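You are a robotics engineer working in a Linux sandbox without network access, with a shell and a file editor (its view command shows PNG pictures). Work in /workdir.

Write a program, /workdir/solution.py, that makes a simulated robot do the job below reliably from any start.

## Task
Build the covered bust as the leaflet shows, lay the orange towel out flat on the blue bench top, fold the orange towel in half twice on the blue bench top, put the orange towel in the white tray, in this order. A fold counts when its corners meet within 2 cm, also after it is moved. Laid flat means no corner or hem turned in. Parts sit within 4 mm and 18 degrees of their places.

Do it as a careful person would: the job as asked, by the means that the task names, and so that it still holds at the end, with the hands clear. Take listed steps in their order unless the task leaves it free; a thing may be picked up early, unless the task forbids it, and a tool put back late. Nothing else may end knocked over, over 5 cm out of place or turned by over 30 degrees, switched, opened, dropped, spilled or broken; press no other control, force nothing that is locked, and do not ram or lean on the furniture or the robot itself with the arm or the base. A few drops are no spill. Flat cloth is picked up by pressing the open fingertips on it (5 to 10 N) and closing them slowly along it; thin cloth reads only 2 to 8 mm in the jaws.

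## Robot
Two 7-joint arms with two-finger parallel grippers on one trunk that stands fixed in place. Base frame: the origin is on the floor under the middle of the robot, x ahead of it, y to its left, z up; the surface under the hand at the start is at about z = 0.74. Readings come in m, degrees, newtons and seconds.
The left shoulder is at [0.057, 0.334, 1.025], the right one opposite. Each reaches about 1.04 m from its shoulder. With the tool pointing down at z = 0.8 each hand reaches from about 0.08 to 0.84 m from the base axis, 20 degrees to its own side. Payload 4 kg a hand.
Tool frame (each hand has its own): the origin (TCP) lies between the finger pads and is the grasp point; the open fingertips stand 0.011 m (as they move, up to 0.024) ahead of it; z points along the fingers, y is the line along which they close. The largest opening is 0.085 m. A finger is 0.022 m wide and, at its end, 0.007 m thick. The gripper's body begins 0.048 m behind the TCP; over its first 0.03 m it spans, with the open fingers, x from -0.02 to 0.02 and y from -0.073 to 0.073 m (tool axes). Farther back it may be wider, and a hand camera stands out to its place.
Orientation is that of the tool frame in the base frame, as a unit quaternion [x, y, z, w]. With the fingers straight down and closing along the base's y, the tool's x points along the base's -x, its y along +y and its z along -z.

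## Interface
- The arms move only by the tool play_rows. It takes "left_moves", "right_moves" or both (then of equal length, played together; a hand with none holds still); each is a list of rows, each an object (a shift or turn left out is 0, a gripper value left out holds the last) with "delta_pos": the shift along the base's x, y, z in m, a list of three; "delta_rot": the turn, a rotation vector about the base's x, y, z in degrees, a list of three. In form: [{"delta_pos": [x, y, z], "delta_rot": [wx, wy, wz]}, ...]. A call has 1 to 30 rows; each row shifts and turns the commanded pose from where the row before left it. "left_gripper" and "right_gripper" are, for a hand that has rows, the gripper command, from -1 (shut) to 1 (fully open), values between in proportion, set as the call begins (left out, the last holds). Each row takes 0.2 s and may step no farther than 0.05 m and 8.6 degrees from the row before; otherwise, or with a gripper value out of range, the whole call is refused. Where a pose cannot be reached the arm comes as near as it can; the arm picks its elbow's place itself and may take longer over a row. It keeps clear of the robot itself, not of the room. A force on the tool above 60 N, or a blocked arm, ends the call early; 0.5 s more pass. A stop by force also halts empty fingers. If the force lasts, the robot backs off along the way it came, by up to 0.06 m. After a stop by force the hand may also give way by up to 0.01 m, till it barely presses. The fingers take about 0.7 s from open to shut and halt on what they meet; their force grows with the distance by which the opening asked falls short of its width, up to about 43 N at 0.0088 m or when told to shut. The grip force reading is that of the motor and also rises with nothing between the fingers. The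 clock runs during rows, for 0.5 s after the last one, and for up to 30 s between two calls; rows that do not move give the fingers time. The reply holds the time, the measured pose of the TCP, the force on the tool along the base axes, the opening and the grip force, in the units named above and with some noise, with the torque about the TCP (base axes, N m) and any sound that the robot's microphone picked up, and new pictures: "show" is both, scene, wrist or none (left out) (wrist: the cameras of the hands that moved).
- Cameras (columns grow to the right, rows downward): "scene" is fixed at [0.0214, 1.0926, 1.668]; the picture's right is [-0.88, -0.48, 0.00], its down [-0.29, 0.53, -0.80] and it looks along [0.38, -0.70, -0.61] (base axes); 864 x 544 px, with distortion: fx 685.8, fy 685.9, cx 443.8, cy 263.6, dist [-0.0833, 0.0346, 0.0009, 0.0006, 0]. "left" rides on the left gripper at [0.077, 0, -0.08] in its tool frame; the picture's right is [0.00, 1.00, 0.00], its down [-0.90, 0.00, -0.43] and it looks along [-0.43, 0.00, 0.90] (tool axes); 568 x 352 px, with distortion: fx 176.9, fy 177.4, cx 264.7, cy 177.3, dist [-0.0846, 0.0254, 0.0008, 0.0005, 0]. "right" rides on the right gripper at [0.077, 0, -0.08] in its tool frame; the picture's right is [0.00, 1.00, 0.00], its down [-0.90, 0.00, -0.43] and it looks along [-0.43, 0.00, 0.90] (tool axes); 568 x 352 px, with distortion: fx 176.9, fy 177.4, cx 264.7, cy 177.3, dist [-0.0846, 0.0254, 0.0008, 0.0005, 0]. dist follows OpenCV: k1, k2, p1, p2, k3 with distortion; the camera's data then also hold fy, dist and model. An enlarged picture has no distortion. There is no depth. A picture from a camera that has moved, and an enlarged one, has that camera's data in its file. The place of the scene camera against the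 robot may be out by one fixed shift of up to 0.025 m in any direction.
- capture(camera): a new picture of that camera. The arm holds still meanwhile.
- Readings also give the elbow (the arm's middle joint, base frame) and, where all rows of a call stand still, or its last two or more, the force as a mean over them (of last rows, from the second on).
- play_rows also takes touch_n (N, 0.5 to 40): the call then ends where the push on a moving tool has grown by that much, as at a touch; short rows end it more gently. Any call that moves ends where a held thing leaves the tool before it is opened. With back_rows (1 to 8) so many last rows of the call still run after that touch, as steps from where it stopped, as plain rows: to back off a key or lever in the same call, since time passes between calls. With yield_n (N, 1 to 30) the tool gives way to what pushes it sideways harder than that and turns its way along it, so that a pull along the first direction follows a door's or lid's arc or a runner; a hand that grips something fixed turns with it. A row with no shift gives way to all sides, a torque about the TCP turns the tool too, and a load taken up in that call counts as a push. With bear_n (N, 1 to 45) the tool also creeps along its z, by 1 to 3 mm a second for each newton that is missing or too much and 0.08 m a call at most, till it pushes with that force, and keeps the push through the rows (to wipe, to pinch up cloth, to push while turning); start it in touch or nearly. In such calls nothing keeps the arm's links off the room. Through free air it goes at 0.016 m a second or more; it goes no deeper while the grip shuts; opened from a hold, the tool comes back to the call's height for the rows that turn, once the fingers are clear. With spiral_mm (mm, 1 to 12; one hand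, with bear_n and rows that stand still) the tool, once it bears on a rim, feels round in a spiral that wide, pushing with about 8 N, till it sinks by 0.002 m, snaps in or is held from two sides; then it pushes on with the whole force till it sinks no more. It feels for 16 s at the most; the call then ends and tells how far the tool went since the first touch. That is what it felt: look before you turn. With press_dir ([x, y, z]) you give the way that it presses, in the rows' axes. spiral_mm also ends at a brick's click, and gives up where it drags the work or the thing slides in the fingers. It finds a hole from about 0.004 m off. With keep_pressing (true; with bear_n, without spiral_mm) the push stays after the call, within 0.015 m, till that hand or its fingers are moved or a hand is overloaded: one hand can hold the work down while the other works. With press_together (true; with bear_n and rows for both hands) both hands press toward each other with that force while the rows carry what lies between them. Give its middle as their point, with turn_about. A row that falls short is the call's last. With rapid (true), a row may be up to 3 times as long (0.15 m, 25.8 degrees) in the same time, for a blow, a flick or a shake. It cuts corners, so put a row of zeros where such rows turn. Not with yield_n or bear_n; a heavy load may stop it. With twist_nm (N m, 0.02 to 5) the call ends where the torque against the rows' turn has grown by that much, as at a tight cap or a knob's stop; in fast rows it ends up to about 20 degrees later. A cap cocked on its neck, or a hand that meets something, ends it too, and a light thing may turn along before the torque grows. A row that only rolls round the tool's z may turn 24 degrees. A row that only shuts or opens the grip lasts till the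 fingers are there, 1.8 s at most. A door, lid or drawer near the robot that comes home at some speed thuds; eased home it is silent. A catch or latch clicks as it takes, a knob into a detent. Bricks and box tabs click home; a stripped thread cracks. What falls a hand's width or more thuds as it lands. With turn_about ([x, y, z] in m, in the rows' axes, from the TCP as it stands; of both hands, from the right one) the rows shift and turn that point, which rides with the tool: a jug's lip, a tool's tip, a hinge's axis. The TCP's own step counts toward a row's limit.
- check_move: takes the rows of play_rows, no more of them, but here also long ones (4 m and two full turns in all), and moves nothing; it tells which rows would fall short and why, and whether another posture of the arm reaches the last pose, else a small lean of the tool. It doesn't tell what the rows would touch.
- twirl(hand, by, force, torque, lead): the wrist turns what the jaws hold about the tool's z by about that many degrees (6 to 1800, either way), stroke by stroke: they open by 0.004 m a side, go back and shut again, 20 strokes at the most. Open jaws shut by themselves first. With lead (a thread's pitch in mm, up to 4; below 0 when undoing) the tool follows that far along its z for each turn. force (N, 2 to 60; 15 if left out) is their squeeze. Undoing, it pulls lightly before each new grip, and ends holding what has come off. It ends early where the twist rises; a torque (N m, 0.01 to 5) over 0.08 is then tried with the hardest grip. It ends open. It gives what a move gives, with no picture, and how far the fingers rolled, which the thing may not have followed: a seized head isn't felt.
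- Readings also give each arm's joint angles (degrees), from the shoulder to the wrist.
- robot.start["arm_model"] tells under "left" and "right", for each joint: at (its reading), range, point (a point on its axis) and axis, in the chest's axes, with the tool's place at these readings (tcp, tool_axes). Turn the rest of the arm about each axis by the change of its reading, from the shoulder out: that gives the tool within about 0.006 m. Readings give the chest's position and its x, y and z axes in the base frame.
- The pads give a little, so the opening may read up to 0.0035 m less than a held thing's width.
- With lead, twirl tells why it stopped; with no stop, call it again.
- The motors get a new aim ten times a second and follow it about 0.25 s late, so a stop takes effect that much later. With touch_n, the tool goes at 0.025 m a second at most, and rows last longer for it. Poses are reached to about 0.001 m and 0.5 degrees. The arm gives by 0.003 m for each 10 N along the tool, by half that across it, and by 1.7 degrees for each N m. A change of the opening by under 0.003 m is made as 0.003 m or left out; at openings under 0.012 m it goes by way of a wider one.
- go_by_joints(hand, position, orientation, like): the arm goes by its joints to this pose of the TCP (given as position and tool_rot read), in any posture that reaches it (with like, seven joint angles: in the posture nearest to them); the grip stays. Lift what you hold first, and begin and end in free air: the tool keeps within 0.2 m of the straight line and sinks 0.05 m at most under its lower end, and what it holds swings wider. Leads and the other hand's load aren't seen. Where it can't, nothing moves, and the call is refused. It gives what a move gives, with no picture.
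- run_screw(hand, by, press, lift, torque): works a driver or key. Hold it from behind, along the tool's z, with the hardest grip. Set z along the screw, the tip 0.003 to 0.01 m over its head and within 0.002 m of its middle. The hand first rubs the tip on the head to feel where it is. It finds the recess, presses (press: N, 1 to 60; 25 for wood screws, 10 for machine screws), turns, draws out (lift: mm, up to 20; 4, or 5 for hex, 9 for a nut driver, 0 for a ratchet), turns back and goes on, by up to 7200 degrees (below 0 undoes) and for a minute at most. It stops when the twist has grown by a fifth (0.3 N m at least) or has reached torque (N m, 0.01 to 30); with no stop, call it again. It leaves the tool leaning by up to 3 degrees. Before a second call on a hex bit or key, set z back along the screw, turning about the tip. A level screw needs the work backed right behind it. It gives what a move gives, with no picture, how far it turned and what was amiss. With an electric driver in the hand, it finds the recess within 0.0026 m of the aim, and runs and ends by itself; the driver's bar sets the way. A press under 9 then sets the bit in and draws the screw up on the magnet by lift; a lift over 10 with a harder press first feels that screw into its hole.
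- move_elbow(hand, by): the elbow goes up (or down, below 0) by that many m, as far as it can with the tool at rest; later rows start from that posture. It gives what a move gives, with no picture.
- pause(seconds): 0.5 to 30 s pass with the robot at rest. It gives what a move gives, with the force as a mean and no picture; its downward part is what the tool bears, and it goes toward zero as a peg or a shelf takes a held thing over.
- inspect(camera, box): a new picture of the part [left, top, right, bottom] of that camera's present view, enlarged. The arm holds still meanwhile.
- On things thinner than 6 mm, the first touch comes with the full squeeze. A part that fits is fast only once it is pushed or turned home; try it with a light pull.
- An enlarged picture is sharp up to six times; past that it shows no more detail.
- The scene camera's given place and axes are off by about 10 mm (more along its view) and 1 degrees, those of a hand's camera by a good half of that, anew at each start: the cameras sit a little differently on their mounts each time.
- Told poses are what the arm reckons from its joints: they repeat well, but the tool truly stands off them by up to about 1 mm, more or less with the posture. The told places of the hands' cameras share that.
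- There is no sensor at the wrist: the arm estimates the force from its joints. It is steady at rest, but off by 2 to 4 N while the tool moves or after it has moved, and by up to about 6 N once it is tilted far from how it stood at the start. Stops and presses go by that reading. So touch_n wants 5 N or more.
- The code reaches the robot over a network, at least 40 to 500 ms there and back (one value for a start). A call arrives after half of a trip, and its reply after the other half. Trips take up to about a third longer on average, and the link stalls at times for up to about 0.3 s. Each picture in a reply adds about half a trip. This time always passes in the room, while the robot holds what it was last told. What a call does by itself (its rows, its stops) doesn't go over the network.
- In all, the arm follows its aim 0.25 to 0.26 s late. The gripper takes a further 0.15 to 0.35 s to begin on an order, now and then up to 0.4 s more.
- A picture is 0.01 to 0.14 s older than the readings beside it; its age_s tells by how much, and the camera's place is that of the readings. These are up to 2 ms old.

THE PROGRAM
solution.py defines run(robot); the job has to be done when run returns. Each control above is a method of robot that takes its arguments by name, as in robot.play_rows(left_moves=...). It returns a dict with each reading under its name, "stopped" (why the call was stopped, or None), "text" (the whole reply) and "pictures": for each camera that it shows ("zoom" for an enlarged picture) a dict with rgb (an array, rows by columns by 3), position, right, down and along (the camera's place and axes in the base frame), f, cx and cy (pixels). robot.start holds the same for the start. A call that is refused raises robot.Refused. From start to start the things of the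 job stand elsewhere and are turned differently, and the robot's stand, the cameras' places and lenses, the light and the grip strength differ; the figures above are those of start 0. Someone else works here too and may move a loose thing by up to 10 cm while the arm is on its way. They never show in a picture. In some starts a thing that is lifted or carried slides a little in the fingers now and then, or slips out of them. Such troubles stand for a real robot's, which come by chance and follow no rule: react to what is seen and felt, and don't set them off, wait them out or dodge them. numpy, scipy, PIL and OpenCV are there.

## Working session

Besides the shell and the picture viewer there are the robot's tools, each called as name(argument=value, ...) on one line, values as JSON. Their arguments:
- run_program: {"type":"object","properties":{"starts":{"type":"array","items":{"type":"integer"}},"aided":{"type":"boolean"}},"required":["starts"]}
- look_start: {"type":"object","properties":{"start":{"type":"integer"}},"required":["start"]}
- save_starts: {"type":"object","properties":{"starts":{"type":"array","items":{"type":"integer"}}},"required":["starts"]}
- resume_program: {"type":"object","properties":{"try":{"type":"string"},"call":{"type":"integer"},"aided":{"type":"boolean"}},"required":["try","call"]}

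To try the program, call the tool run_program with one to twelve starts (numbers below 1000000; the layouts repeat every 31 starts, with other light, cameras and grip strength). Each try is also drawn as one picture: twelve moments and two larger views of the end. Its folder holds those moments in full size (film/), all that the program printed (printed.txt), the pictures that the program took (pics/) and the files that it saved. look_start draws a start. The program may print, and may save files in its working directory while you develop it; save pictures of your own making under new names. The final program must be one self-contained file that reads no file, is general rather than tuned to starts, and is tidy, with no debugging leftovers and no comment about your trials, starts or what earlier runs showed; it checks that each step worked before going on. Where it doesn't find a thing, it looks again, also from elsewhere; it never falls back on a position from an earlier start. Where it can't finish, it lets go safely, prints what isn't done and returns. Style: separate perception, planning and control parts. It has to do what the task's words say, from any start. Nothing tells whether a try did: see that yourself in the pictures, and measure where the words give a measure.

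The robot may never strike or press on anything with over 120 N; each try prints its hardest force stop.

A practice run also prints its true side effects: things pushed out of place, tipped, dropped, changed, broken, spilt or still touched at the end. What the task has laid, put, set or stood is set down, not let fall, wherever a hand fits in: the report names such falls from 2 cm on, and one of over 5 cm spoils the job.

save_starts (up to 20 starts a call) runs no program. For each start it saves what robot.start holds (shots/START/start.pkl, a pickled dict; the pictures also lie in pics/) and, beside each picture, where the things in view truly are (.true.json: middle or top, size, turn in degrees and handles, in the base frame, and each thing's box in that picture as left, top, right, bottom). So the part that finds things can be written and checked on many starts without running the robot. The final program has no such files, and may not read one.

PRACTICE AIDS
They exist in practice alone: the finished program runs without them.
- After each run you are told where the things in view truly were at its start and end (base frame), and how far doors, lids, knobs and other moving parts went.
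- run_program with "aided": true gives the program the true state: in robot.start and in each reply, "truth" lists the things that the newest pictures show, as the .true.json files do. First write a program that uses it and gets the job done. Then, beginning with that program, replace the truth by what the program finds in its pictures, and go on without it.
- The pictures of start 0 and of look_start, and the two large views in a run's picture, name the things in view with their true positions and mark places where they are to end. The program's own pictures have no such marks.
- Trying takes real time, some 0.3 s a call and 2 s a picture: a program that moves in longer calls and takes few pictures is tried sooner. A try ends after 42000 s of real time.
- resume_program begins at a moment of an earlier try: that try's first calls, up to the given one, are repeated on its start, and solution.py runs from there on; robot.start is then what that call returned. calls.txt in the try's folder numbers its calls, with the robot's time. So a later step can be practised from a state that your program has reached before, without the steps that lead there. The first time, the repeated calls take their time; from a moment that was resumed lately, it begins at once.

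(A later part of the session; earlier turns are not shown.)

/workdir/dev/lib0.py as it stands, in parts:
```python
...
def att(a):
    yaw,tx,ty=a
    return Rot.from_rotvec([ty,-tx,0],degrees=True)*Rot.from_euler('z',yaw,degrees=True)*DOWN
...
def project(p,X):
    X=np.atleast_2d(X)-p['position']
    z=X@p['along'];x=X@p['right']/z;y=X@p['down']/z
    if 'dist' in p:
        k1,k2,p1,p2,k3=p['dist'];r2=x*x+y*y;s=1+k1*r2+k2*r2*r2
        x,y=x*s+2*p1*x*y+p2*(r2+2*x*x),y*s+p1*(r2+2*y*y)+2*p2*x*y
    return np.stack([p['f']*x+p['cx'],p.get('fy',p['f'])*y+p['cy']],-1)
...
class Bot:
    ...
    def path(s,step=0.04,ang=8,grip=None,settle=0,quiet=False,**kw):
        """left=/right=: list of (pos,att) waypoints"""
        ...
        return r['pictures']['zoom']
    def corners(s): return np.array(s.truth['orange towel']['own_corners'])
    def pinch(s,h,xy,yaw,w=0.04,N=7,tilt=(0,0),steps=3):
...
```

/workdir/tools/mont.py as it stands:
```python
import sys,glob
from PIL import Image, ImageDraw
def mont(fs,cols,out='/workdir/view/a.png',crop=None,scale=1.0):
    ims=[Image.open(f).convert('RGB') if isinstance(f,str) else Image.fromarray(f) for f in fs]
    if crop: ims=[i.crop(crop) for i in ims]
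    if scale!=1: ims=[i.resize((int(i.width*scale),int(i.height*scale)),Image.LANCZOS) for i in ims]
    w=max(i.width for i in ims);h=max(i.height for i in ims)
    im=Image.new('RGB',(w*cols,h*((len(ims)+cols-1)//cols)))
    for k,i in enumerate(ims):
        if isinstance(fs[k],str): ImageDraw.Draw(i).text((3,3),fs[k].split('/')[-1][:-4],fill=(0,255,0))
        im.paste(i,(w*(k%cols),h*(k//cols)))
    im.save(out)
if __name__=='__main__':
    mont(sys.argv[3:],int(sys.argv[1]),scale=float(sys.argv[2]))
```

run_program(starts=[0,1,2,7,13,29], aided=true)

```text
start 0: the program ran to its end; ended at 25 s after 24 calls; force stops 0; side effects: none; picture: runs/010_start0/film.png
truly, at the start (base frame, m): walnut plinth middle [0.505, 0.332, 0.761], turned -121.0 degrees; grey bust neck middle [0.436, 0.429, 0.772], turned 59.0 degrees; grey bust head middle [0.427, 0.18, 0.773], turned -22.0 degrees; clear dust cover middle [0.668, 0.507, 0.825], turned 28.0 degrees; orange towel middle [0.556, -0.039, 0.758], its own corners [[0.532, 0.002, 0.741], [0.645, 0.035, 0.761], [0.614, -0.051, 0.775], [0.482, -0.156, 0.741]], 30% lying open; blue bench top top [0.72, 0.0, 0.74], turned -90.0 degrees; white tray top [0.56, -0.37, 0.744], turned -90.0 degrees; bust stand middle [0.665, 0.29, 0.757], turned -90.0 degrees; white tray middle [0.56, -0.37, 0.755], turned -90.0 degrees
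truly, at the end (base frame, m): walnut plinth middle [0.505, 0.332, 0.761], turned -121.0 degrees; grey bust neck middle [0.436, 0.429, 0.772], turned 59.0 degrees; grey bust head middle [0.427, 0.18, 0.773], turned -22.0 degrees; clear dust cover middle [0.668, 0.507, 0.825], turned 28.0 degrees; orange towel middle [0.556, -0.039, 0.758], its own corners [[0.532, 0.002, 0.741], [0.645, 0.035, 0.761], [0.614, -0.051, 0.775], [0.482, -0.156, 0.741]], 30% lying open; blue bench top top [0.72, 0.0, 0.74], turned -90.0 degrees; white tray top [0.56, -0.37, 0.744], turned -90.0 degrees; bust stand middle [0.665, 0.29, 0.757], turned -90.0 degrees; leaflet middle [0.894, -0.023, 0.873], turned -91.0 degrees; white tray middle [0.56, -0.37, 0.755], turned -90.0 degrees
22.270941257476807

start 1: the program ran to its end; ended at 22 s after 24 calls; force stops 0; side effects: none; picture: runs/010_start1/film.png
truly, at the start (base frame, m): walnut plinth middle [0.424, 0.153, 0.761], turned -116.0 degrees; grey bust neck middle [0.521, 0.388, 0.772], turned -122.0 degrees; grey bust head middle [0.532, 0.096, 0.773], turned 123.0 degrees; clear dust cover middle [0.708, 0.323, 0.825], turned -138.0 degrees; orange towel middle [0.571, -0.214, 0.759], its own corners [[0.532, -0.182, 0.741], [0.63, -0.111, 0.754], [0.62, -0.21, 0.769], [0.516, -0.348, 0.741]], 30% lying open; blue bench top top [0.72, -0.15, 0.74], turned -90.0 degrees; white tray top [0.56, -0.52, 0.744], turned -90.0 degrees; bust stand middle [0.665, 0.14, 0.757], turned -90.0 degrees; white tray middle [0.56, -0.52, 0.755], turned -90.0 degrees; leaflet middle [0.876, -0.218, 0.873], turned -78.0 degrees
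truly, at the end (base frame, m): walnut plinth middle [0.424, 0.153, 0.761], turned -116.0 degrees; grey bust neck middle [0.521, 0.388, 0.772], turned -122.0 degrees; grey bust head middle [0.532, 0.096, 0.773], turned 123.0 degrees; clear dust cover middle [0.708, 0.323, 0.825], turned -138.0 degrees; orange towel middle [0.571, -0.214, 0.759], its own corners [[0.532, -0.182, 0.741], [0.63, -0.111, 0.754], [0.62, -0.21, 0.769], [0.516, -0.348, 0.741]], 30% lying open; blue bench top top [0.72, -0.15, 0.74], turned -90.0 degrees; white tray top [0.56, -0.52, 0.744], turned -90.0 degrees; leaflet middle [0.876, -0.218, 0.873], turned -78.0 degrees; white tray middle [0.56, -0.52, 0.755], turned -90.0 degrees; bust stand middle [0.665, 0.14, 0.757], turned -90.0 degrees
21.117066144943237

start 2: the program ran to its end; ended at 30 s after 24 calls; force stops 0; side effects: none; picture: runs/010_start2/film.png
truly, at the start (base frame, m): walnut plinth middle [0.529, 0.041, 0.761], turned 63.0 degrees; grey bust neck middle [0.482, -0.082, 0.772], turned -139.0 degrees; grey bust head middle [0.544, 0.184, 0.773], turned 48.0 degrees; clear dust cover middle [0.771, 0.335, 0.825], turned -172.0 degrees; orange towel middle [0.677, -0.173, 0.76], its own corners [[0.634, -0.127, 0.743], [0.724, -0.065, 0.76], [0.81, -0.209, 0.753], [0.608, -0.3, 0.741]], 32% lying open; blue bench top top [0.77, -0.15, 0.74], turned -90.0 degrees; white tray top [0.61, -0.52, 0.744], turned -90.0 degrees; bust stand middle [0.715, 0.14, 0.757], turned -90.0 degrees; white tray middle [0.61, -0.52, 0.755], turned -90.0 degrees
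truly, at the end (base frame, m): walnut plinth middle [0.529, 0.041, 0.761], turned 63.0 degrees; grey bust neck middle [0.482, -0.082, 0.772], turned -139.0 degrees; grey bust head middle [0.544, 0.184, 0.773], turned 48.0 degrees; clear dust cover middle [0.771, 0.335, 0.825], turned -172.0 degrees; orange towel middle [0.677, -0.173, 0.76], its own corners [[0.634, -0.127, 0.743], [0.724, -0.065, 0.76], [0.81, -0.209, 0.753], [0.608, -0.3, 0.741]], 32% lying open; blue bench top top [0.77, -0.15, 0.74], turned -90.0 degrees; white tray top [0.61, -0.52, 0.744], turned -90.0 degrees; leaflet middle [0.92, -0.25, 0.873], turned -73.0 degrees; bust stand middle [0.715, 0.14, 0.757], turned -90.0 degrees; white tray middle [0.61, -0.52, 0.755], turned -90.0 degrees
25.458122491836548

start 7: the program ran to its end; ended at 21 s after 24 calls; force stops 0; side effects: none; picture: runs/010_start7/film.png
truly, at the start (base frame, m): walnut plinth middle [0.468, 0.316, 0.761], turned -23.0 degrees; grey bust neck middle [0.47, 0.124, 0.772], turned 58.0 degrees; grey bust head middle [0.375, 0.281, 0.773], turned 15.0 degrees; clear dust cover middle [0.48, 0.551, 0.825], turned -32.0 degrees; orange towel middle [0.527, -0.008, 0.758], its own corners [[0.485, 0.047, 0.742], [0.625, 0.079, 0.754], [0.577, -0.034, 0.746], [0.442, -0.11, 0.741]], 31% lying open; blue bench top top [0.67, 0.05, 0.74], turned -90.0 degrees; white tray top [0.51, -0.32, 0.744], turned -90.0 degrees; bust stand middle [0.615, 0.34, 0.757], turned -90.0 degrees; white tray middle [0.51, -0.32, 0.755], turned -90.0 degrees
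truly, at the end (base frame, m): walnut plinth middle [0.468, 0.316, 0.761], turned -23.0 degrees; grey bust neck middle [0.47, 0.124, 0.772], turned 58.0 degrees; grey bust head middle [0.375, 0.281, 0.773], turned 15.0 degrees; clear dust cover middle [0.48, 0.551, 0.825], turned -32.0 degrees; orange towel middle [0.527, -0.008, 0.758], its own corners [[0.485, 0.047, 0.742], [0.625, 0.079, 0.754], [0.577, -0.034, 0.746], [0.442, -0.11, 0.741]], 31% lying open; blue bench top top [0.67, 0.05, 0.74], turned -90.0 degrees; white tray top [0.51, -0.32, 0.744], turned -90.0 degrees; bust stand middle [0.615, 0.34, 0.757], turned -90.0 degrees; leaflet middle [0.835, -0.06, 0.873], turned -69.0 degrees; white tray middle [0.51, -0.32, 0.755], turned -90.0 degrees
SHORT left [0.449 0.29  1.023] [0.5384, 0.3559, 0.9643] [28.5, 65.9, 104.6, 87.2, -72.7, 117.4, -175.3] 
SHORT right [ 0.449 -0.23   1.023] [0.5288, -0.2893, 0.9702] [5.3, 24.9, 13.4, 91.0, -20.7, 66.0, 128.2] 
SHORT left [0.431 0.28  0.944] [0.5373, 0.3568, 0.9643] [28.9, 65.8, 105.0, 88.2, -72.7, 116.9, -175.5] 
SHORT right [ 0.431 -0.22   0.944] [0.5222, -0.2842, 0.9681] [7.7, 23.4, 14.8, 93.8, -20.6, 63.4, 120.3] 
SHORT left [0.52  0.221 0.978] [0.5364, 0.3566, 0.964] [28.9, 65.8, 105.0, 88.3, -72.6, 116.9, -175.3] 
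SHORT right [ 0.52  -0.161  0.978] [0.5223, -0.2789, 0.9691] [10.0, 23.4, 16.4, 93.7, -20.3, 63.4, 111.7] 
SHORT left [0.546 0.28  0.966] [0.5365, 0.3565, 0.964] [29.0, 65.8, 105.1, 88.5, -72.6, 116.9, -175.7] 
SHORT right [ 0.546 -0.22   0.966] [0.5241, -0.2754, 0.9692] [11.8, 24.3, 17.8, 92.2, -19.9, 65.0, 103.7] 
SHORT left [0.53  0.305 0.955] [0.5354, 0.357, 0.9627] [28.9, 66.5, 105.8, 88.8, -73.0, 117.5, -175.3] 
SHORT right [ 0.53  -0.245  0.955] [0.5256, -0.269, 0.9656] [14.0, 24.7, 18.2, 91.8, -18.0, 64.5, 101.0] 
20.27845859527588

start 13: the program ran to its end; ended at 13 s after 24 calls; force stops 0; side effects: none; picture: runs/010_start13/film.png
truly, at the start (base frame, m): walnut plinth middle [0.518, 0.163, 0.761], turned 136.0 degrees; grey bust neck middle [0.668, 0.194, 0.772], turned -179.0 degrees; grey bust head middle [0.434, 0.306, 0.773], turned -57.0 degrees; clear dust cover middle [0.555, 0.578, 0.825], turned -49.0 degrees; orange towel middle [0.649, 0.035, 0.761], its own corners [[0.603, 0.076, 0.741], [0.726, 0.101, 0.754], [0.687, 0.04, 0.766], [0.551, -0.068, 0.741]], 28% lying open; blue bench top top [0.72, 0.05, 0.74], turned -90.0 degrees; white tray top [0.56, -0.32, 0.744], turned -90.0 degrees; bust stand middle [0.665, 0.34, 0.757], turned -90.0 degrees; white tray middle [0.56, -0.32, 0.755], turned -90.0 degrees
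truly, at the end (base frame, m): walnut plinth middle [0.518, 0.163, 0.761], turned 136.0 degrees; grey bust neck middle [0.668, 0.194, 0.772], turned -179.0 degrees; grey bust head middle [0.434, 0.306, 0.773], turned -57.0 degrees; clear dust cover middle [0.555, 0.578, 0.825], turned -49.0 degrees; orange towel middle [0.649, 0.035, 0.761], its own corners [[0.603, 0.076, 0.741], [0.726, 0.101, 0.754], [0.687, 0.04, 0.766], [0.551, -0.068, 0.741]], 28% lying open; blue bench top top [0.72, 0.05, 0.74], turned -90.0 degrees; white tray top [0.56, -0.32, 0.744], turned -90.0 degrees; leaflet middle [0.958, 0.004, 0.873], turned -93.0 degrees; bust stand middle [0.665, 0.34, 0.757], turned -90.0 degrees; white tray middle [0.56, -0.32, 0.755], turned -90.0 degrees
SHORT left [0.449 0.29  1.023] [0.5394, 0.3558, 0.9638] [28.5, 65.9, 104.6, 87.2, -72.9, 117.3, -175.5] 
SHORT right [ 0.449 -0.23   1.023] [0.5283, -0.2904, 0.9695] [-16.8, 26.0, -18.9, 90.7, -5.7, 62.4, 114.6] 
SHORT left [0.431 0.28  0.944] [0.5376, 0.356, 0.9635] [29.0, 65.9, 105.0, 88.3, -72.8, 116.9, -175.3] 
SHORT right [ 0.431 -0.22   0.944] [0.5222, -0.2853, 0.9684] [-14.7, 24.3, -17.2, 93.2, -5.8, 60.3, 107.0] 
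SHORT left [0.52  0.221 0.978] [0.5376, 0.3562, 0.9634] [29.0, 65.9, 105.0, 88.3, -72.8, 116.9, -175.3] 
SHORT right [ 0.52  -0.161  0.978] [0.5226, -0.2793, 0.969] [-11.8, 24.1, -15.1, 92.8, -5.6, 60.6, 98.2] 
SHORT left [0.546 0.28  0.966] [0.5364, 0.3567, 0.9633] [29.0, 65.9, 105.1, 88.7, -72.7, 116.8, -175.4] 
SHORT right [ 0.546 -0.22   0.966] [0.5241, -0.275, 0.9679] [-9.5, 24.8, -13.4, 91.6, -5.4, 61.9, 90.8] 
SHORT left [0.53  0.305 0.955] [0.5354, 0.356, 0.9622] [29.0, 66.5, 105.8, 89.0, -73.1, 117.4, -175.1] 
SHORT right [ 0.53  -0.245  0.955] [0.5256, -0.2696, 0.9664] [-7.2, 25.1, -12.8, 90.9, -3.5, 62.3, 88.2] 
14.737808227539062

start 29: the program ran to its end; ended at 24 s after 24 calls; force stops 0; side effects: none; picture: runs/010_start29/film.png
truly, at the start (base frame, m): walnut plinth middle [0.525, 0.295, 0.761], turned -123.0 degrees; grey bust neck middle [0.51, 0.139, 0.772], turned 67.0 degrees; grey bust head middle [0.587, 0.072, 0.773], turned 96.0 degrees; clear dust cover middle [0.663, 0.381, 0.825], turned 149.0 degrees; orange towel middle [0.672, -0.17, 0.757], its own corners [[0.666, -0.113, 0.741], [0.787, -0.133, 0.765], [0.763, -0.285, 0.743], [0.548, -0.243, 0.741]], 34% lying open; blue bench top top [0.82, -0.1, 0.74], turned -90.0 degrees; white tray top [0.66, -0.47, 0.744], turned -90.0 degrees; bust stand middle [0.765, 0.19, 0.757], turned -90.0 degrees; white tray middle [0.66, -0.47, 0.755], turned -90.0 degrees
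truly, at the end (base frame, m): walnut plinth middle [0.525, 0.295, 0.761], turned -123.0 degrees; grey bust neck middle [0.51, 0.139, 0.772], turned 67.0 degrees; grey bust head middle [0.587, 0.072, 0.773], turned 96.0 degrees; clear dust cover middle [0.663, 0.381, 0.825], turned 149.0 degrees; orange towel middle [0.672, -0.17, 0.757], its own corners [[0.666, -0.113, 0.741], [0.787, -0.133, 0.765], [0.763, -0.285, 0.743], [0.548, -0.243, 0.741]], 34% lying open; blue bench top top [0.82, -0.1, 0.74], turned -90.0 degrees; white tray top [0.66, -0.47, 0.744], turned -90.0 degrees; leaflet middle [0.985, -0.22, 0.873], turned -75.0 degrees; white tray middle [0.66, -0.47, 0.755], turned -90.0 degrees
20.809194803237915
```

```bash
cd /workdir; cat > tools/v1.py <<'E'
import sys,glob;sys.path[:0]=['/workdir/dev','/workdir/tools']
from lib0 import *
from mont import mont
ims=[]
for f in sorted(glob.glob('/workdir/runs/*/e4.pkl')):
    d=pickle.load(open(f,'rb'));p=d['towel'];im=p['rgb'].copy()
    for i,u in enumerate(project(p,np.array(d['truth']['orange towel']['own_corners']))):
        cv2.circle(im,tuple(map(int,u)),3,(0,255,0),1);cv2.putText(im,str(i),(int(u[0])+5,int(u[1])),0,0.5,(0,255,0),1)
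    ims.append(im[:,70:500])
mont(ims,3)
E
python3 tools/v1.py
```

```text
(no output)
```

View /workdir/view/a.png

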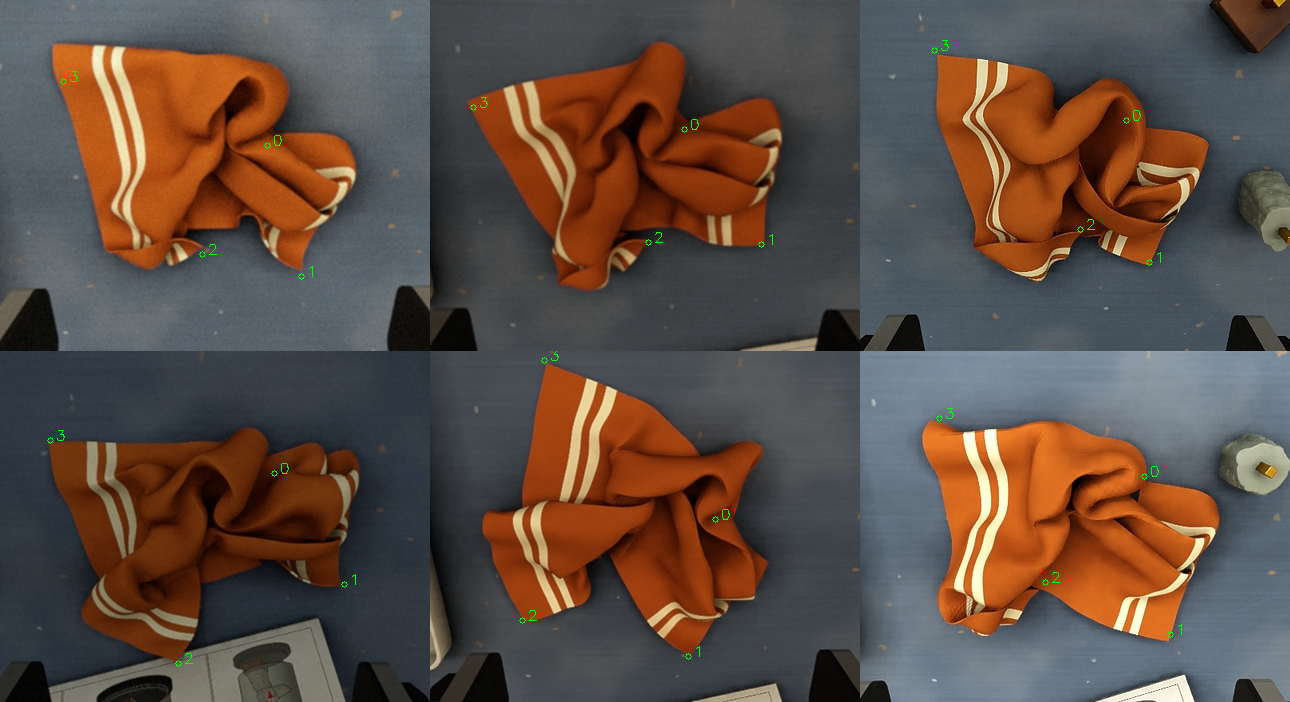

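```bash
cd /workdir
cat > dev/cal.py <<'E'
import sys,glob;sys.path[:0]=['/workdir/dev','/workdir/tools']
from lib0 import *
from mont import mont
from scipy.optimize import least_squares
from scipy.spatial import cKDTree
def speckles(p):
    f=p['rgb'].astype(np.float32)
    g=cv2.GaussianBlur(f,(0,0),1.0)
    bg=cv2.medianBlur(p['rgb'],21).astype(np.float32)
    blue=(bg[...,2]>1.08*bg[...,0])
    blue=cv2.erode(blue.astype(np.uint8),np.ones((15,15),np.uint8),borderValue=0)>0
    d=(g[...,0]-bg[...,0])/(bg[...,0]+15)
    sig=1.48*np.median(np.abs(d[blue])) if blue.any() else 1
    n,lab,stt,_=cv2.connectedComponentsWithStats(((d>max(0.10,5*sig))).astype(np.uint8))
    out=[]
    for i in range(1,n):
        if not 3<=stt[i,4]<=150: continue
        v,u=np.nonzero(lab==i)
        if not blue[v,u].all(): continue
        w=d[v,u];w=np.maximum(w-0.4*w.max(),0)
        out.append([(u*w).sum()/w.sum(),(v*w).sum()/w.sum()])
    return np.array(out).reshape(-1,2)
def hit(p,uv,x,z=0.74):
    M=np.stack([p['right'],p['down'],p['along']],1)
    d=np.c_[(uv[:,0]-p['cx'])/p['f'],(uv[:,1]-p['cy'])/p['f'],np.ones(len(uv))]@Rot.from_rotvec(x[3:6]).as_matrix().T@M.T
    o=p['position']+M@x[:3]
    return (o+d*((z-o[2])/d[:,2:]))[:,:2]
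def calibrate(ps,freez=False):
    S=[speckles(p) for p in ps];x=np.zeros(7)
    P=[hit(p,s,x) for p,s in zip(ps,S)];pairs=[]
    for i in range(len(ps)):
        for j in range(i):
            d=(P[i][:,None]-P[j][None]);a,b=np.nonzero(np.linalg.norm(d,axis=2)<0.035)
            if len(a)<4: continue
            v=d[a,b];near=np.linalg.norm(v[:,None]-v[None],axis=2)<0.003
            k=near[near.sum(1).argmax()]
            if k.sum()>=5: pairs.append((i,j,a[k],b[k]))
    def res(x):
        P=[hit(p,s,x,0.74+x[6]) for p,s in zip(ps,S)]
        return np.r_[np.concatenate([(P[i][a]-P[j][b]).ravel() for i,j,a,b in pairs])/0.0005,x[:3]/0.005,x[3:6]/0.01,x[6]/(0.01 if freez else 1e-5)]
    for gate in(0.003,0.002):
        x=least_squares(res,x,loss='soft_l1',x_scale=0.001).x
        P=[hit(p,s,x,0.74+x[6]) for p,s in zip(ps,S)];pairs=[]
        for i in range(len(ps)):
            for j in range(i):
                dd,b=cKDTree(P[j]).query(P[i]);a=np.nonzero(dd<gate)[0];pairs.append((i,j,a,b[a]))
    x=least_squares(res,x,loss='soft_l1',x_scale=0.001).x
    r=res(x)[:-7]*0.5
    return x,[len(s) for s in S],len(r)//2,r.std()
if __name__=='__main__':
    for f in sorted(glob.glob('/workdir/runs/010*/e4.pkl')):
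        d=pickle.load(open(f,'rb'))
        for h in('left','right'):
            ps=[v[0] for v in d[h]]
            for fz in(False,True):
                x,n,m,s=calibrate(ps,fz)
                print(f.split('/')[-2],h,(x[:3]*1000).round(1),np.degrees(x[3:6]).round(2),round(x[6]*1000,1),n,m,round(s,2))
    ims=[]
    for v in d['left'][:3]+d['right'][:3]:
        im=v[0]['rgb'].copy()
        for u in speckles(v[0]): cv2.circle(im,tuple(map(int,u)),7,(0,255,0),1)
        ims.append(im)
    mont(ims,3)
E
python3 dev/cal.py
```

```text
010_start0 left [ 0.6 -0.3 -1.9] [-0.11 -0.37  0.61] -0.0 [13, 17, 13, 12, 16, 17, 16] 247 0.28
010_start0 left [ 0.5 -0.4 -1.7] [-0.12 -0.36  0.6 ] -0.1 [13, 17, 13, 12, 16, 17, 16] 247 0.28
010_start0 right [-1.   7.4  6.3] [-0.14  0.21  0.41] -0.0 [4, 6, 5, 3, 5, 5, 6] 63 0.24
010_start0 right [-0.8  7.1  7.3] [-0.12  0.09  0.65] -0.6 [4, 6, 5, 3, 5, 5, 6] 63 0.21Traceback (most recent call last):
  File "/workdir/dev/cal.py", line 56, in <module>
    x,n,m,s=calibrate(ps,fz)
            ~~~~~~~~~^^^^^^^
  File "/workdir/dev/cal.py", line 42, in calibrate
    x=least_squares(res,x,loss='soft_l1',x_scale=0.001).x
      ~~~~~~~~~~~~~^^^^^^^^^^^^^^^^^^^^^^^^^^^^^^^^^^^^
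    return func(*args, **kwargs)
    vector_fun = VectorFunction(
        fun_wrapped,
    ...<6 lines>...
        workers=workers
    )
    self._update_fun()
    ~~~~~~~~~~~~~~~~^^
    self.f = self.fun_wrapped(xp_copy(self.x))
             ~~~~~~~~~~~~~~~~^^^^^^^^^^^^^^^^^
    return np.atleast_1d(self.fun(x))
                         ~~~~~~~~^^^
    return self.f(x, *self.args, **self.kwargs)
           ~~~~~~^^^^^^^^^^^^^^^^^^^^^^^^^^^^^^
  File "/workdir/dev/cal.py", line 40, in res
    return np.r_[np.concatenate([(P[i][a]-P[j][b]).ravel() for i,j,a,b in pairs])/0.0005,x[:3]/0.005,x[3:6]/0.01,x[6]/(0.01 if freez else 1e-5)]
                 ~~~~~~~~~~~~~~^^^^^^^^^^^^^^^^^^^^^^^^^^^^^^^^^^^^^^^^^^^^^^^^^^
ValueError: need at least one array to concatenate
```

View /workdir/view/a.png

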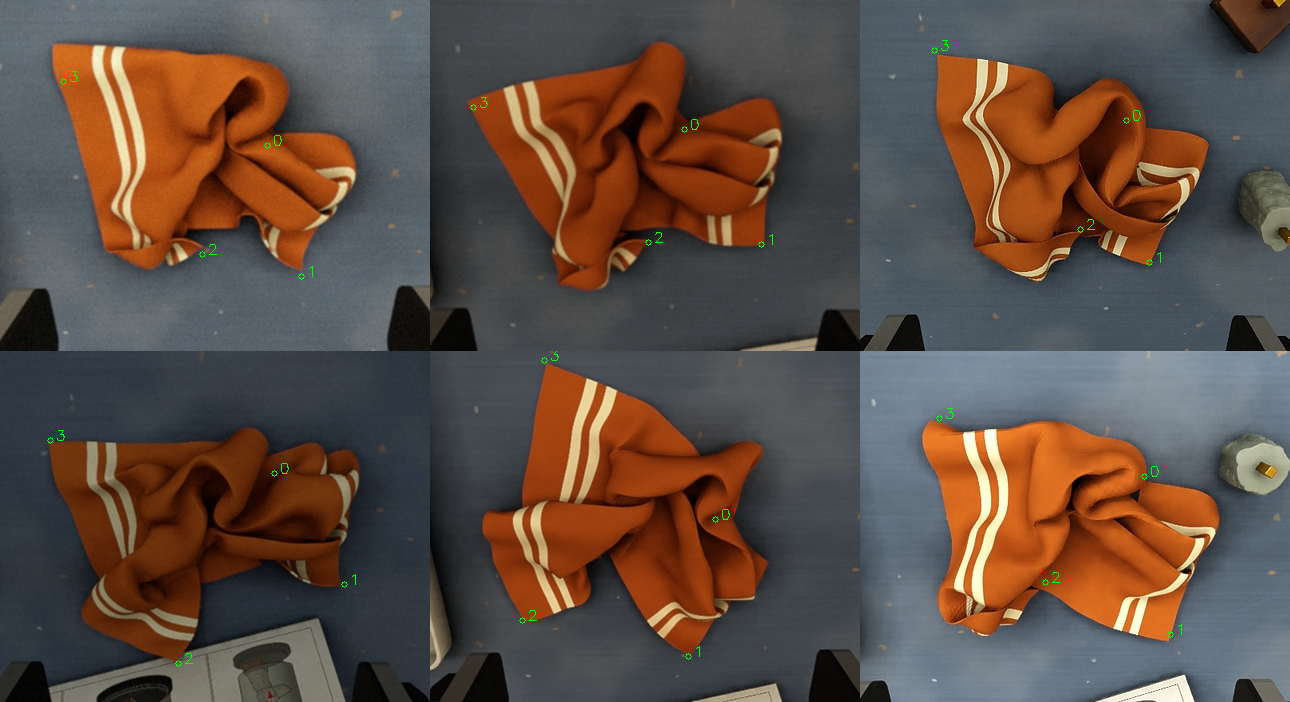

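```bash
cd /workdir; cat > tools/v2.py <<'E'
import sys;sys.path[:0]=['/workdir/dev','/workdir/tools']
from cal import *
ims=[]
for s in (1,2,29):
    d=pickle.load(open(f'/workdir/runs/010_start{s}/e4.pkl','rb'))
    for v in d['left'][0:1]+d['left'][3:4]+d['right'][:1]:
        im=v[0]['rgb'].copy()
        for u in speckles(v[0]): cv2.circle(im,tuple(map(int,u)),7,(0,255,0),1)
        ims.append(im);print(s,np.median(im.reshape(-1,3),0))
mont(ims,3)
E
python3 tools/v2.py
```

```text
1 [62. 65. 67.]
1 [69. 73. 76.]
1 [69. 57. 56.]
2 [67. 76. 86.]
2 [73. 83. 94.]
2 [47. 54. 62.]
29 [60. 61. 61.]
29 [76. 75. 79.]
29 [74. 73. 73.]
```

View /workdir/view/a.png

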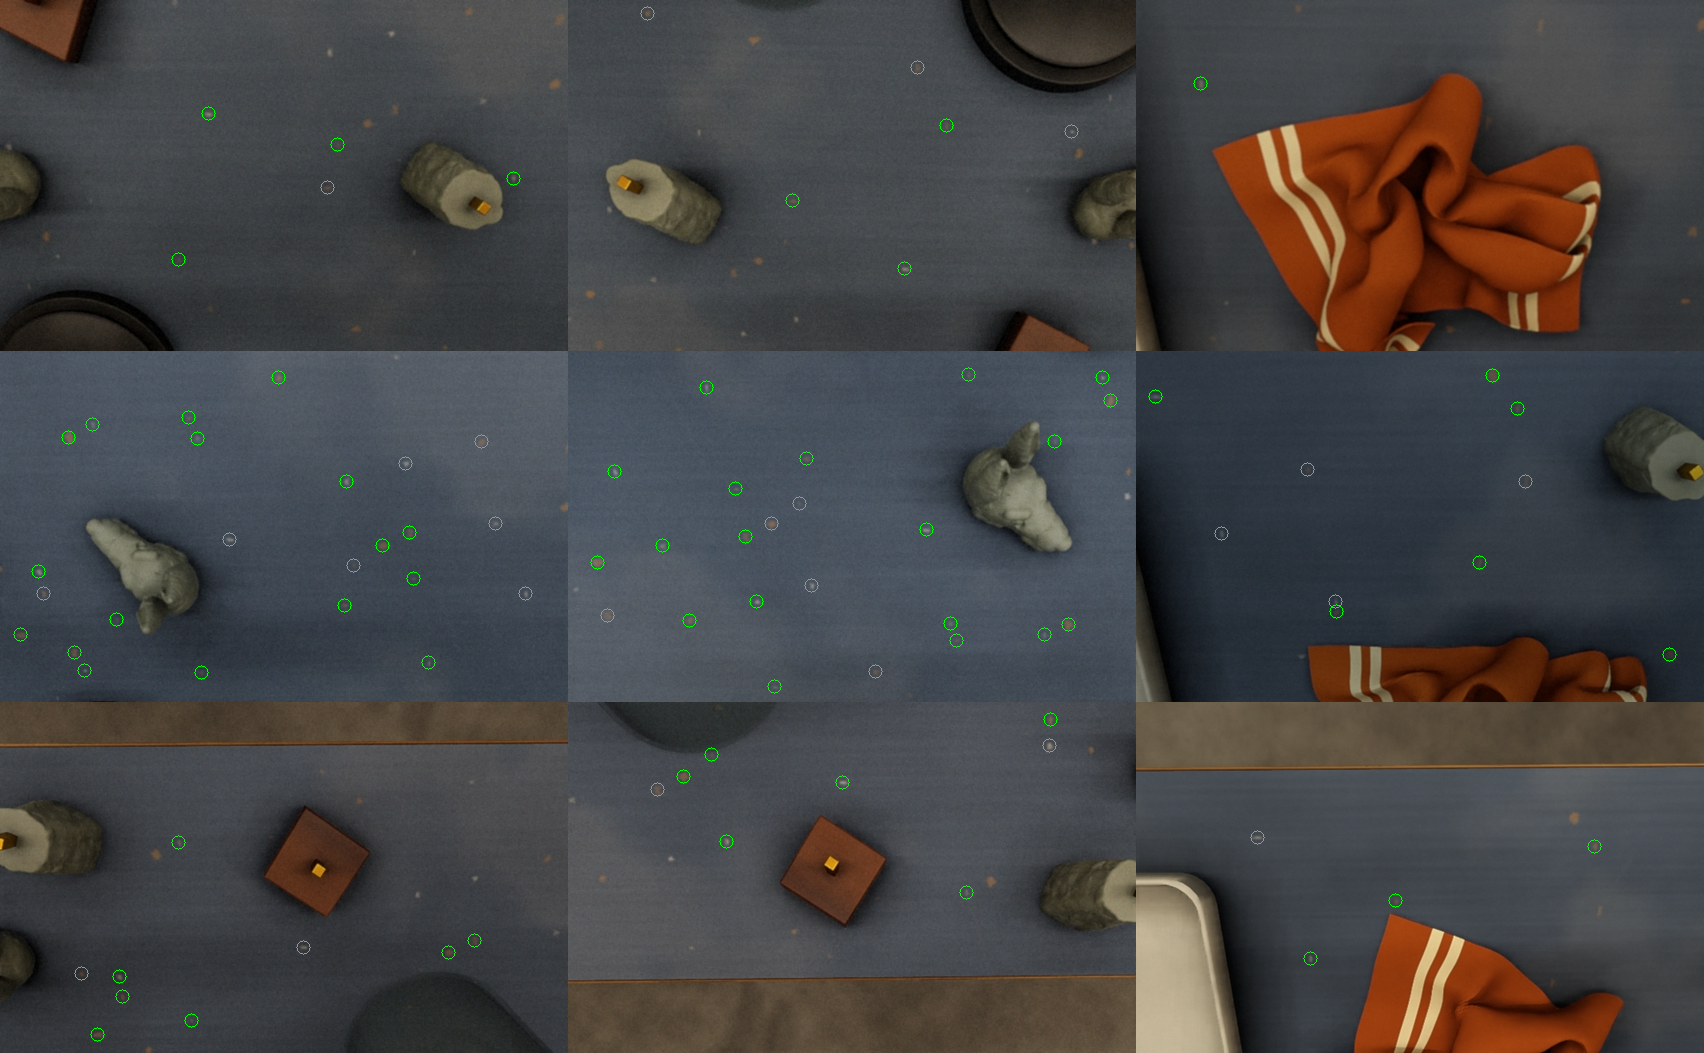

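```bash
cd /workdir; mkdir -p src; cat > src/00_head.py <<'E'
"""Build the covered dog bust, spread and fold the orange towel, and put it in the white tray.

The file has four parts:
  perception  turns the hand cameras' pictures into places and shapes,
  planning    chooses grasps and paths from those,
  control     moves the arms and reads them,
  job         runs the steps in their order and checks each of them.
Lengths are in metres and angles in degrees, in the robot's base frame.
"""
from collections import namedtuple

import cv2
import numpy as np
from scipy.optimize import least_squares
from scipy.spatial import cKDTree
from scipy.spatial.transform import Rotation

BENCH_Z = 0.74
SIDE = {"left": 1, "right": -1}
UP = np.array([0.0, 0.0, 1.0])


class Trouble(Exception):
    """A step that cannot be finished."""


def wrap(angle, period=360.0):
    return (angle + period / 2) % period - period / 2


def heading(vector):
    return float(np.degrees(np.arctan2(vector[1], vector[0])))


def direction(angle):
    return np.array([np.cos(np.radians(angle)), np.sin(np.radians(angle))])


def turned(points, angle):
    """Points (x, y or x, y, z) turned about the vertical."""
    points = np.array(points, float)
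    c, s = direction(angle)
    points[..., :2] = points[..., :2] @ np.array([[c, s], [-s, c]])
    return points


def unit(vector):
    return vector / max(np.linalg.norm(vector), 1e-9)


def at_height(xy, height):
    """The point that lies so high over the bench."""
    return np.array([xy[0], xy[1], BENCH_Z + height])


def tool_rotation(attitude):
    """Attitude is (yaw, lean to x, lean to y); all zero has the fingers down, closing along y."""
    yaw, lean_x, lean_y = attitude
    return (Rotation.from_rotvec([lean_y, -lean_x, 0], degrees=True)
            * Rotation.from_euler("z", yaw, degrees=True) * Rotation.from_quat([0, 1, 0, 0]))


def tool_attitude(rotation, near_yaw):
    x, y, z = rotation.apply(UP)
    lean = np.degrees(np.arctan2(np.hypot(x, y), -z)) * unit(np.array([x, y]))
    yaw = heading((Rotation.from_rotvec([-lean[1], lean[0], 0], degrees=True) * rotation).apply([-1, 0, 0]))
    return np.array([near_yaw + wrap(yaw - near_yaw), *lean])

E
cat > src/10_camera.py <<'E'

# ======================================================================================
# Perception: cameras
# ======================================================================================

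CAMERA_PLACE = np.array([0.077, 0.0, -0.08])
CAMERA_AXES = np.array([[0.0, -0.903, -0.43], [1.0, 0.0, 0.0], [0.0, -0.43, 0.903]])


class View:
    """An enlarged picture of a hand camera, corrected for how the camera sits on its mount."""

    def __init__(self, picture, mount):
        self.picture = picture
        self.rgb = np.ascontiguousarray(picture["rgb"], np.uint8)
        self.f = picture["f"]
        self.middle = np.array([picture["cx"], picture["cy"]])
        told = np.stack([picture["right"], picture["down"], picture["along"]], axis=1)
        self.origin = np.asarray(picture["position"]) + told @ mount[:3]
        self.axes = told @ Rotation.from_rotvec(mount[3:]).as_matrix()

    def project(self, points):
        local = (np.asarray(points) - self.origin) @ self.axes
        return local[..., :2] / np.maximum(local[..., 2:], 1e-3) * self.f + self.middle

    def rays(self, pixels):
        flat = (np.asarray(pixels) - self.middle) / self.f
        rays = np.concatenate([flat, np.ones_like(flat[..., :1])], axis=-1) @ self.axes.T
        return rays / np.linalg.norm(rays, axis=-1, keepdims=True)

    def on_level(self, pixels, height=0.0):
        """Where the pixels' rays meet the level so high over the bench."""
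        rays = self.rays(pixels)
        return self.origin[:2] + rays[..., :2] * (BENCH_Z + height - self.origin[2]) / rays[..., 2:]


def find_specks(rgb):
    """Pixels of the small light marks on a plain surface."""
    plain = cv2.medianBlur(rgb, 21).astype(np.float32)
    window = np.ones((15, 15), np.uint8)
    spread = (cv2.dilate(plain, window) - cv2.erode(plain, window)) / (plain + 15)
    even = spread.max(axis=2) < 0.16
    if not even.any():
        return np.zeros((0, 2))
    lift = (cv2.GaussianBlur(rgb[..., 0].astype(np.float32), (0, 0), 1.0) - plain[..., 0]) / (plain[..., 0] + 15)
    limit = max(0.09, 7 * np.median(np.abs(lift[even])))
    count, labels, stats, _ = cv2.connectedComponentsWithStats((lift > limit).astype(np.uint8))
    specks = []
    for label in range(1, count):
        left, top, width, height, area = stats[label]
        if not 3 <= area <= 200 or max(width, height) > 20:
            continue
        v, u = np.nonzero(labels[top:top + height, left:left + width] == label)
        v, u = v + top, u + left
        if even[v, u].all() and min(u.min(), v.min()) > 0 and u.max() < rgb.shape[1] - 1 and v.max() < rgb.shape[0] - 1:
            weight = np.maximum(lift[v, u] - 0.4 * lift[v, u].max(), 0)
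            specks.append([u @ weight / weight.sum(), v @ weight / weight.sum()])
    return np.reshape(specks, (-1, 2))


def fit_mount(pictures):
    """The camera's shift and turn on its mount that make the bench's specks agree in all pictures.

    Returns None where too few specks are seen in several of them.
    """
    seen = [(picture, find_specks(np.ascontiguousarray(picture["rgb"], np.uint8))) for picture in pictures]
    seen = [(picture, specks) for picture, specks in seen if len(specks) >= 4]
    couples = [(i, j) for i in range(len(seen)) for j in range(i)]

    def places(mount):
        return [View(picture, mount).on_level(specks) for picture, specks in seen]

    def misfit(mount):
        spots = places(mount)
        gaps = np.concatenate([(spots[i][a] - spots[j][b]).ravel() for i, j, a, b in matches])
        return np.r_[gaps / 0.0005, mount[:3] / 0.005, mount[3:] / 0.01]

    mount, matches = np.zeros(6), []
    spots = places(mount)
    for i, j in couples:
        shifts = spots[i][:, None] - spots[j][None]
        a, b = np.nonzero(np.linalg.norm(shifts, axis=2) < 0.04)
        if len(a):
            agree = np.linalg.norm(shifts[a, b][:, None] - shifts[a, b][None], axis=2) < 0.003
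            best = agree[agree.sum(axis=1).argmax()]
            if best.sum() >= 5:
                matches.append((i, j, a[best], b[best]))
    if len(matches) < 4:
        return None
    for gate in (0.003, 0.002, 0.0015):
        mount = least_squares(misfit, mount, loss="soft_l1", x_scale=0.001).x
        spots, matches = places(mount), []
        for i, j in couples:
            gaps, nearest = cKDTree(spots[j]).query(spots[i])
            matches.append((i, j, np.nonzero(gaps < gate)[0], nearest[gaps < gate]))
    if sum(len(match[2]) for match in matches) < 40:
        return None
    return least_squares(misfit, mount, loss="soft_l1", x_scale=0.001).x

E
cat > src/50_control.py <<'E'

# ======================================================================================
# Control
# ======================================================================================

FULL_OPENING = 0.085
SHOULDER = {"left": np.array([0.058, 0.334, 1.025]), "right": np.array([0.058, -0.334, 1.025])}


class Arms:
    """Moves the two hands along waypoints (position, attitude) and keeps their latest readings."""

    def __init__(self, robot):
        self.robot = robot
        self.reading = robot.start
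        self.lens = {hand: robot.start["pictures"][hand] for hand in SIDE}
        self.mount = {hand: np.zeros(6) for hand in SIDE}
        self.yaw = {hand: heading(self.position(hand) - SHOULDER[hand])
                    + side * (165 - self.reading[hand + "_joint angles"][6]) for hand, side in SIDE.items()}

    def position(self, hand):
        return np.array(self.reading[hand + "_position"])

    def rotation(self, hand):
        return Rotation.from_quat(self.reading[hand + "_tool_rot"])

    def attitude(self, hand):
        return tool_attitude(self.rotation(hand), self.yaw[hand])

    def width(self, hand):
        return self.reading[hand + "_width"]

    def force(self, hand):
        return np.array(self.reading[hand + "_force"])

    def _rows(self, paths, step, turn):
        """Rows that take the hands through their waypoints together, and the yaw after each row."""
        now = {hand: (self.position(hand), self.attitude(hand)) for hand in paths}
        rows, yaws = {hand: [] for hand in paths}, {hand: [] for hand in paths}
        for waypoints in zip(*paths.values()):
            goal = {hand: (now[hand][0] if position is None else np.array(position, float),
                           now[hand][1] if attitude is None else np.r_[attitude, 0.0, 0.0][:3])
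                    for hand, (position, attitude) in zip(paths, waypoints)}
            count = max(1, *(int(np.ceil(max(np.linalg.norm(goal[hand][0] - now[hand][0]) / step,
                                             np.linalg.norm(goal[hand][1] - now[hand][1]) / turn)))
                             for hand in paths))
            for hand in paths:
                attitudes = np.linspace(now[hand][1], goal[hand][1], count + 1)
                for before, after in zip(attitudes, attitudes[1:]):
                    change = tool_rotation(after) * tool_rotation(before).inv()
                    rows[hand].append({"delta_pos": ((goal[hand][0] - now[hand][0]) / count).tolist(),
                                       "delta_rot": change.as_rotvec(degrees=True).tolist()})
                    yaws[hand].append(after[0])
            now = goal
        return rows, yaws, now

    def follow(self, paths, step=0.045, turn=8.0, opening=None, rest=0, **options):
        """Play paths {hand: waypoints}; None in a waypoint keeps that part. True if all got to their ends."""
        rows, yaws, ends = self._rows(paths, step, turn)
        for hand in paths:
            rows[hand] += [{"delta_pos": [0, 0, 0]}] * rest
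            yaws[hand] += yaws[hand][-1:] * rest
            if opening is not None:
                options[hand + "_gripper"] = float(np.clip(2 * opening / FULL_OPENING - 1, -1, 1))
        chunk = 18 if any(abs(yaws[hand][-1] - self.yaw[hand]) > 150 for hand in paths) else 30
        for first in range(0, len(rows[hand]), chunk):
            moves = {hand + "_moves": rows[hand][first:first + chunk] for hand in paths}
            self.reading = self.robot.play_rows(**moves, **options)
            for hand in paths:
                self.yaw[hand] = self.attitude(hand)[0]
            if self.reading["stopped"]:
                return False
        return all(np.linalg.norm(self.position(hand) - position) < 0.012
                   and np.linalg.norm(self.attitude(hand) - attitude) < 5 for hand, (position, attitude) in ends.items())

    def go(self, hand, position=None, attitude=None, **options):
        return self.follow({hand: [(position, attitude)]}, **options)

    def shift(self, hand, by, **options):
        return self.go(hand, self.position(hand) + by, **options)

    def grip(self, hands, opening, rest=1, **options):
        """Set the opening with the hands at rest."""
        command = float(np.clip(2 * opening / FULL_OPENING - 1, -1, 1))
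        for hand in hands:
            options.update({hand + "_moves": [{"delta_pos": [0, 0, 0]}] * rest, hand + "_gripper": command})
        self.reading = self.robot.play_rows(**options)

    def look(self, hand, target, radius):
        """An enlarged view of the hand's camera that takes in that radius round the target."""
        lens, rotation = self.lens[hand], self.rotation(hand)
        local = (rotation.inv().apply(target - self.position(hand)) - CAMERA_PLACE) @ CAMERA_AXES
        flat = local[:2] / local[2]
        flat *= 1 + lens["dist"][0] * (flat @ flat) + lens["dist"][1] * (flat @ flat) ** 2
        size = np.array(lens["rgb"].shape[1::-1])
        half = np.clip(radius * lens["f"] / local[2], size[1] / 12, size[1] / 2)
        middle = np.clip(flat * lens["f"] + [lens["cx"], lens["cy"]], half, size - half)
        box = np.round(np.r_[middle - half, middle + half]).astype(int).tolist()
        return View(self.robot.inspect(camera=hand, box=box)["pictures"]["zoom"], self.mount[hand])

E
cat > src/40_plan.py <<'E'

# ======================================================================================
# Planning
# ======================================================================================


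def viewpoint(target, attitude, distance, lean=0.0):
    """The waypoint from which the hand's camera sees the target at that distance, so far off the tool's axis."""
    sight = np.array([-np.sin(np.radians(lean)), 0, np.cos(np.radians(lean))])
    attitude = np.r_[attitude, 0.0, 0.0][:3]
    return target - tool_rotation(attitude).apply(CAMERA_PLACE + sight * distance), attitude

E
cat > dev/dbg.py <<'E'
import pickle,time
TRUTH={}
class Spy:
    """dev wrapper: keeps truth, prints stops"""
    def __init__(s,r):
        s._r=r;s.Refused=r.Refused;s.start=dict(r.start);s.note(r.start)
        if 'left_position' not in s.start or set(s.start.get('pictures') or {})<{'left','right','scene'}:
            pics={h:s.note(r.capture(camera=h))['pictures'][h] for h in('left','right','scene')}
            s.start=dict(r.pause(seconds=0.5));s.start['pictures']=pics
    def note(s,r):
        for t in r.get('truth') or []: TRUTH[t['name']+('_top' if 'top' in t else '')]=t
        return r
    def __getattr__(s,n):
        f=getattr(s._r,n)
        return lambda **k:s.note(f(**k))
def st(A,h):
    r=A.reading;return f"t={r['time_s']} p={r[h+'_position']} F={r[h+'_force']} w={r[h+'_width']} ff={r[h+'_finger_force']}"
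def tw():
    t=TRUTH['orange towel'];return f"{t['own_corners']} open {t['lies_open']} top {t['top_z']}"
E
cat > dev/e5.py <<'E'
def run(robot):
    A=Arms(Spy(robot));out={};t0=time.time()
    pics={'left':[],'right':[]}
    Q={'left':np.array([0.55,0.25,0.74]),'right':np.array([0.55,-0.22,0.74])}
    for yaw,tx,ty,d in [(40,0,0,0.36),(100,15,-10,0.36),(160,20,0,0.33),(220,0,0,0.34),(180,-8,0,0.33),(90,0,5,0.32)]:
        ok=A.follow({h:[viewpoint(Q[h],[s*yaw,tx,s*ty],d,10)] for h,s in SIDE.items()},rest=1)
        for h in SIDE: pics[h].append(A.look(h,Q[h],0.12).picture)
        if not ok: print('short',yaw)
    for h in SIDE:
        m=fit_mount(pics[h]);print(h,None if m is None else (m[:3].round(4),np.degrees(m[3:]).round(2)))
        if m is not None: A.mount[h]=m
    out['cal']=pics;out['mount']=A.mount;out['truth']=dict(TRUTH)
    A.go('right',[0.45,-0.35,1.05],-90)
    for name in('grey bust head','grey bust neck','walnut plinth','bust stand','clear dust cover'):
        c=np.array(TRUTH[name]['centre']);out[name]=[]
        big='bust' not in name[4:] and 'plinth' not in name
        vs=[(90,0,0.27,0)]+([(y,0,0.3,28) for y in (30,90,150,210,270)] if not big else [(180,0,0.27,20)])
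        if 'grey' in name: vs+=[(y,22,0.27,30) for y in(270,230,190,150,110,70,30)]
        for yaw,tilt,d,lean in vs:
            a=[yaw,*(direction(yaw)*tilt)]
            cc=c+[0,0,0.07 if 'cover' in name else 0]
            p,a=viewpoint(cc,a,d,lean)
            if p[2]<0.935: p,a=viewpoint(cc,a,d+(0.935-p[2])/np.cos(np.radians(tilt+lean)),lean)
            ok=A.go('left',p,a,rest=1)
            if not ok: print('short',name,yaw,tilt,A.reading['left_joint angles'])
            out[name].append(A.look('left',cc,0.09 if big else 0.05).picture)
        A.go('left',[0.5,0.3,1.02],90)
    pickle.dump(out,open('e5.pkl','wb'))
    for name,gz in(('walnut plinth',0.026),('grey bust neck',0.034),('grey bust head',0.03)):
        t=TRUTH[name];c=np.array(t['centre']);nose=t['yaw']+180
        yaw=(nose-40)%180+40
        g=c[:2]-(direction(nose)*0.012 if 'head' in name else 0)
        A.follow({'left':[(at_height(g,0.2),yaw),(at_height(g,0.1),None)]},opening=0.062)
        A.go('left',at_height(g,gz),step=0.015,rest=1);v=[A.look('left',c,0.05).picture]
        A.grip(['left'],0,rest=5);print(name,yaw,nose,st(A,'left'));v.append(A.look('left',c,0.05).picture)
        grasp=(A.position('left'),A.rotation('left').as_quat())
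        A.go('left',at_height(g,0.25),step=0.02)
        u=[]
        for y in (90,180):
            A.go('left',[0.5,0.12,1.0],[y,0,-75])
            T=A.position('left')+A.rotation('left').apply([0,0,gz])
            A.go('right',*viewpoint(T,[-90,0,85],0.2,0),rest=1)
            u.append((A.look('right',T,0.04).picture,A.position('left'),A.rotation('left').as_quat()))
        A.shift('right',[0,-0.1,0])
        A.go('left',at_height(g,0.25),[yaw,0,0]);A.go('left',at_height(g,gz+0.01),step=0.02)
        A.go('left',at_height(g,gz),step=0.004,rest=1);v.append(A.look('left',c,0.05).picture);print(st(A,'left'))
        A.grip(['left'],0.062,rest=4);A.go('left',at_height(g,0.22))
        out['hold '+name]=(v,u,grasp,gz)
    pickle.dump(out,open('e5.pkl','wb'));print(time.time()-t0)
E
cat src/*.py dev/dbg.py dev/e5.py > solution.py
```

```text
(no output)
```

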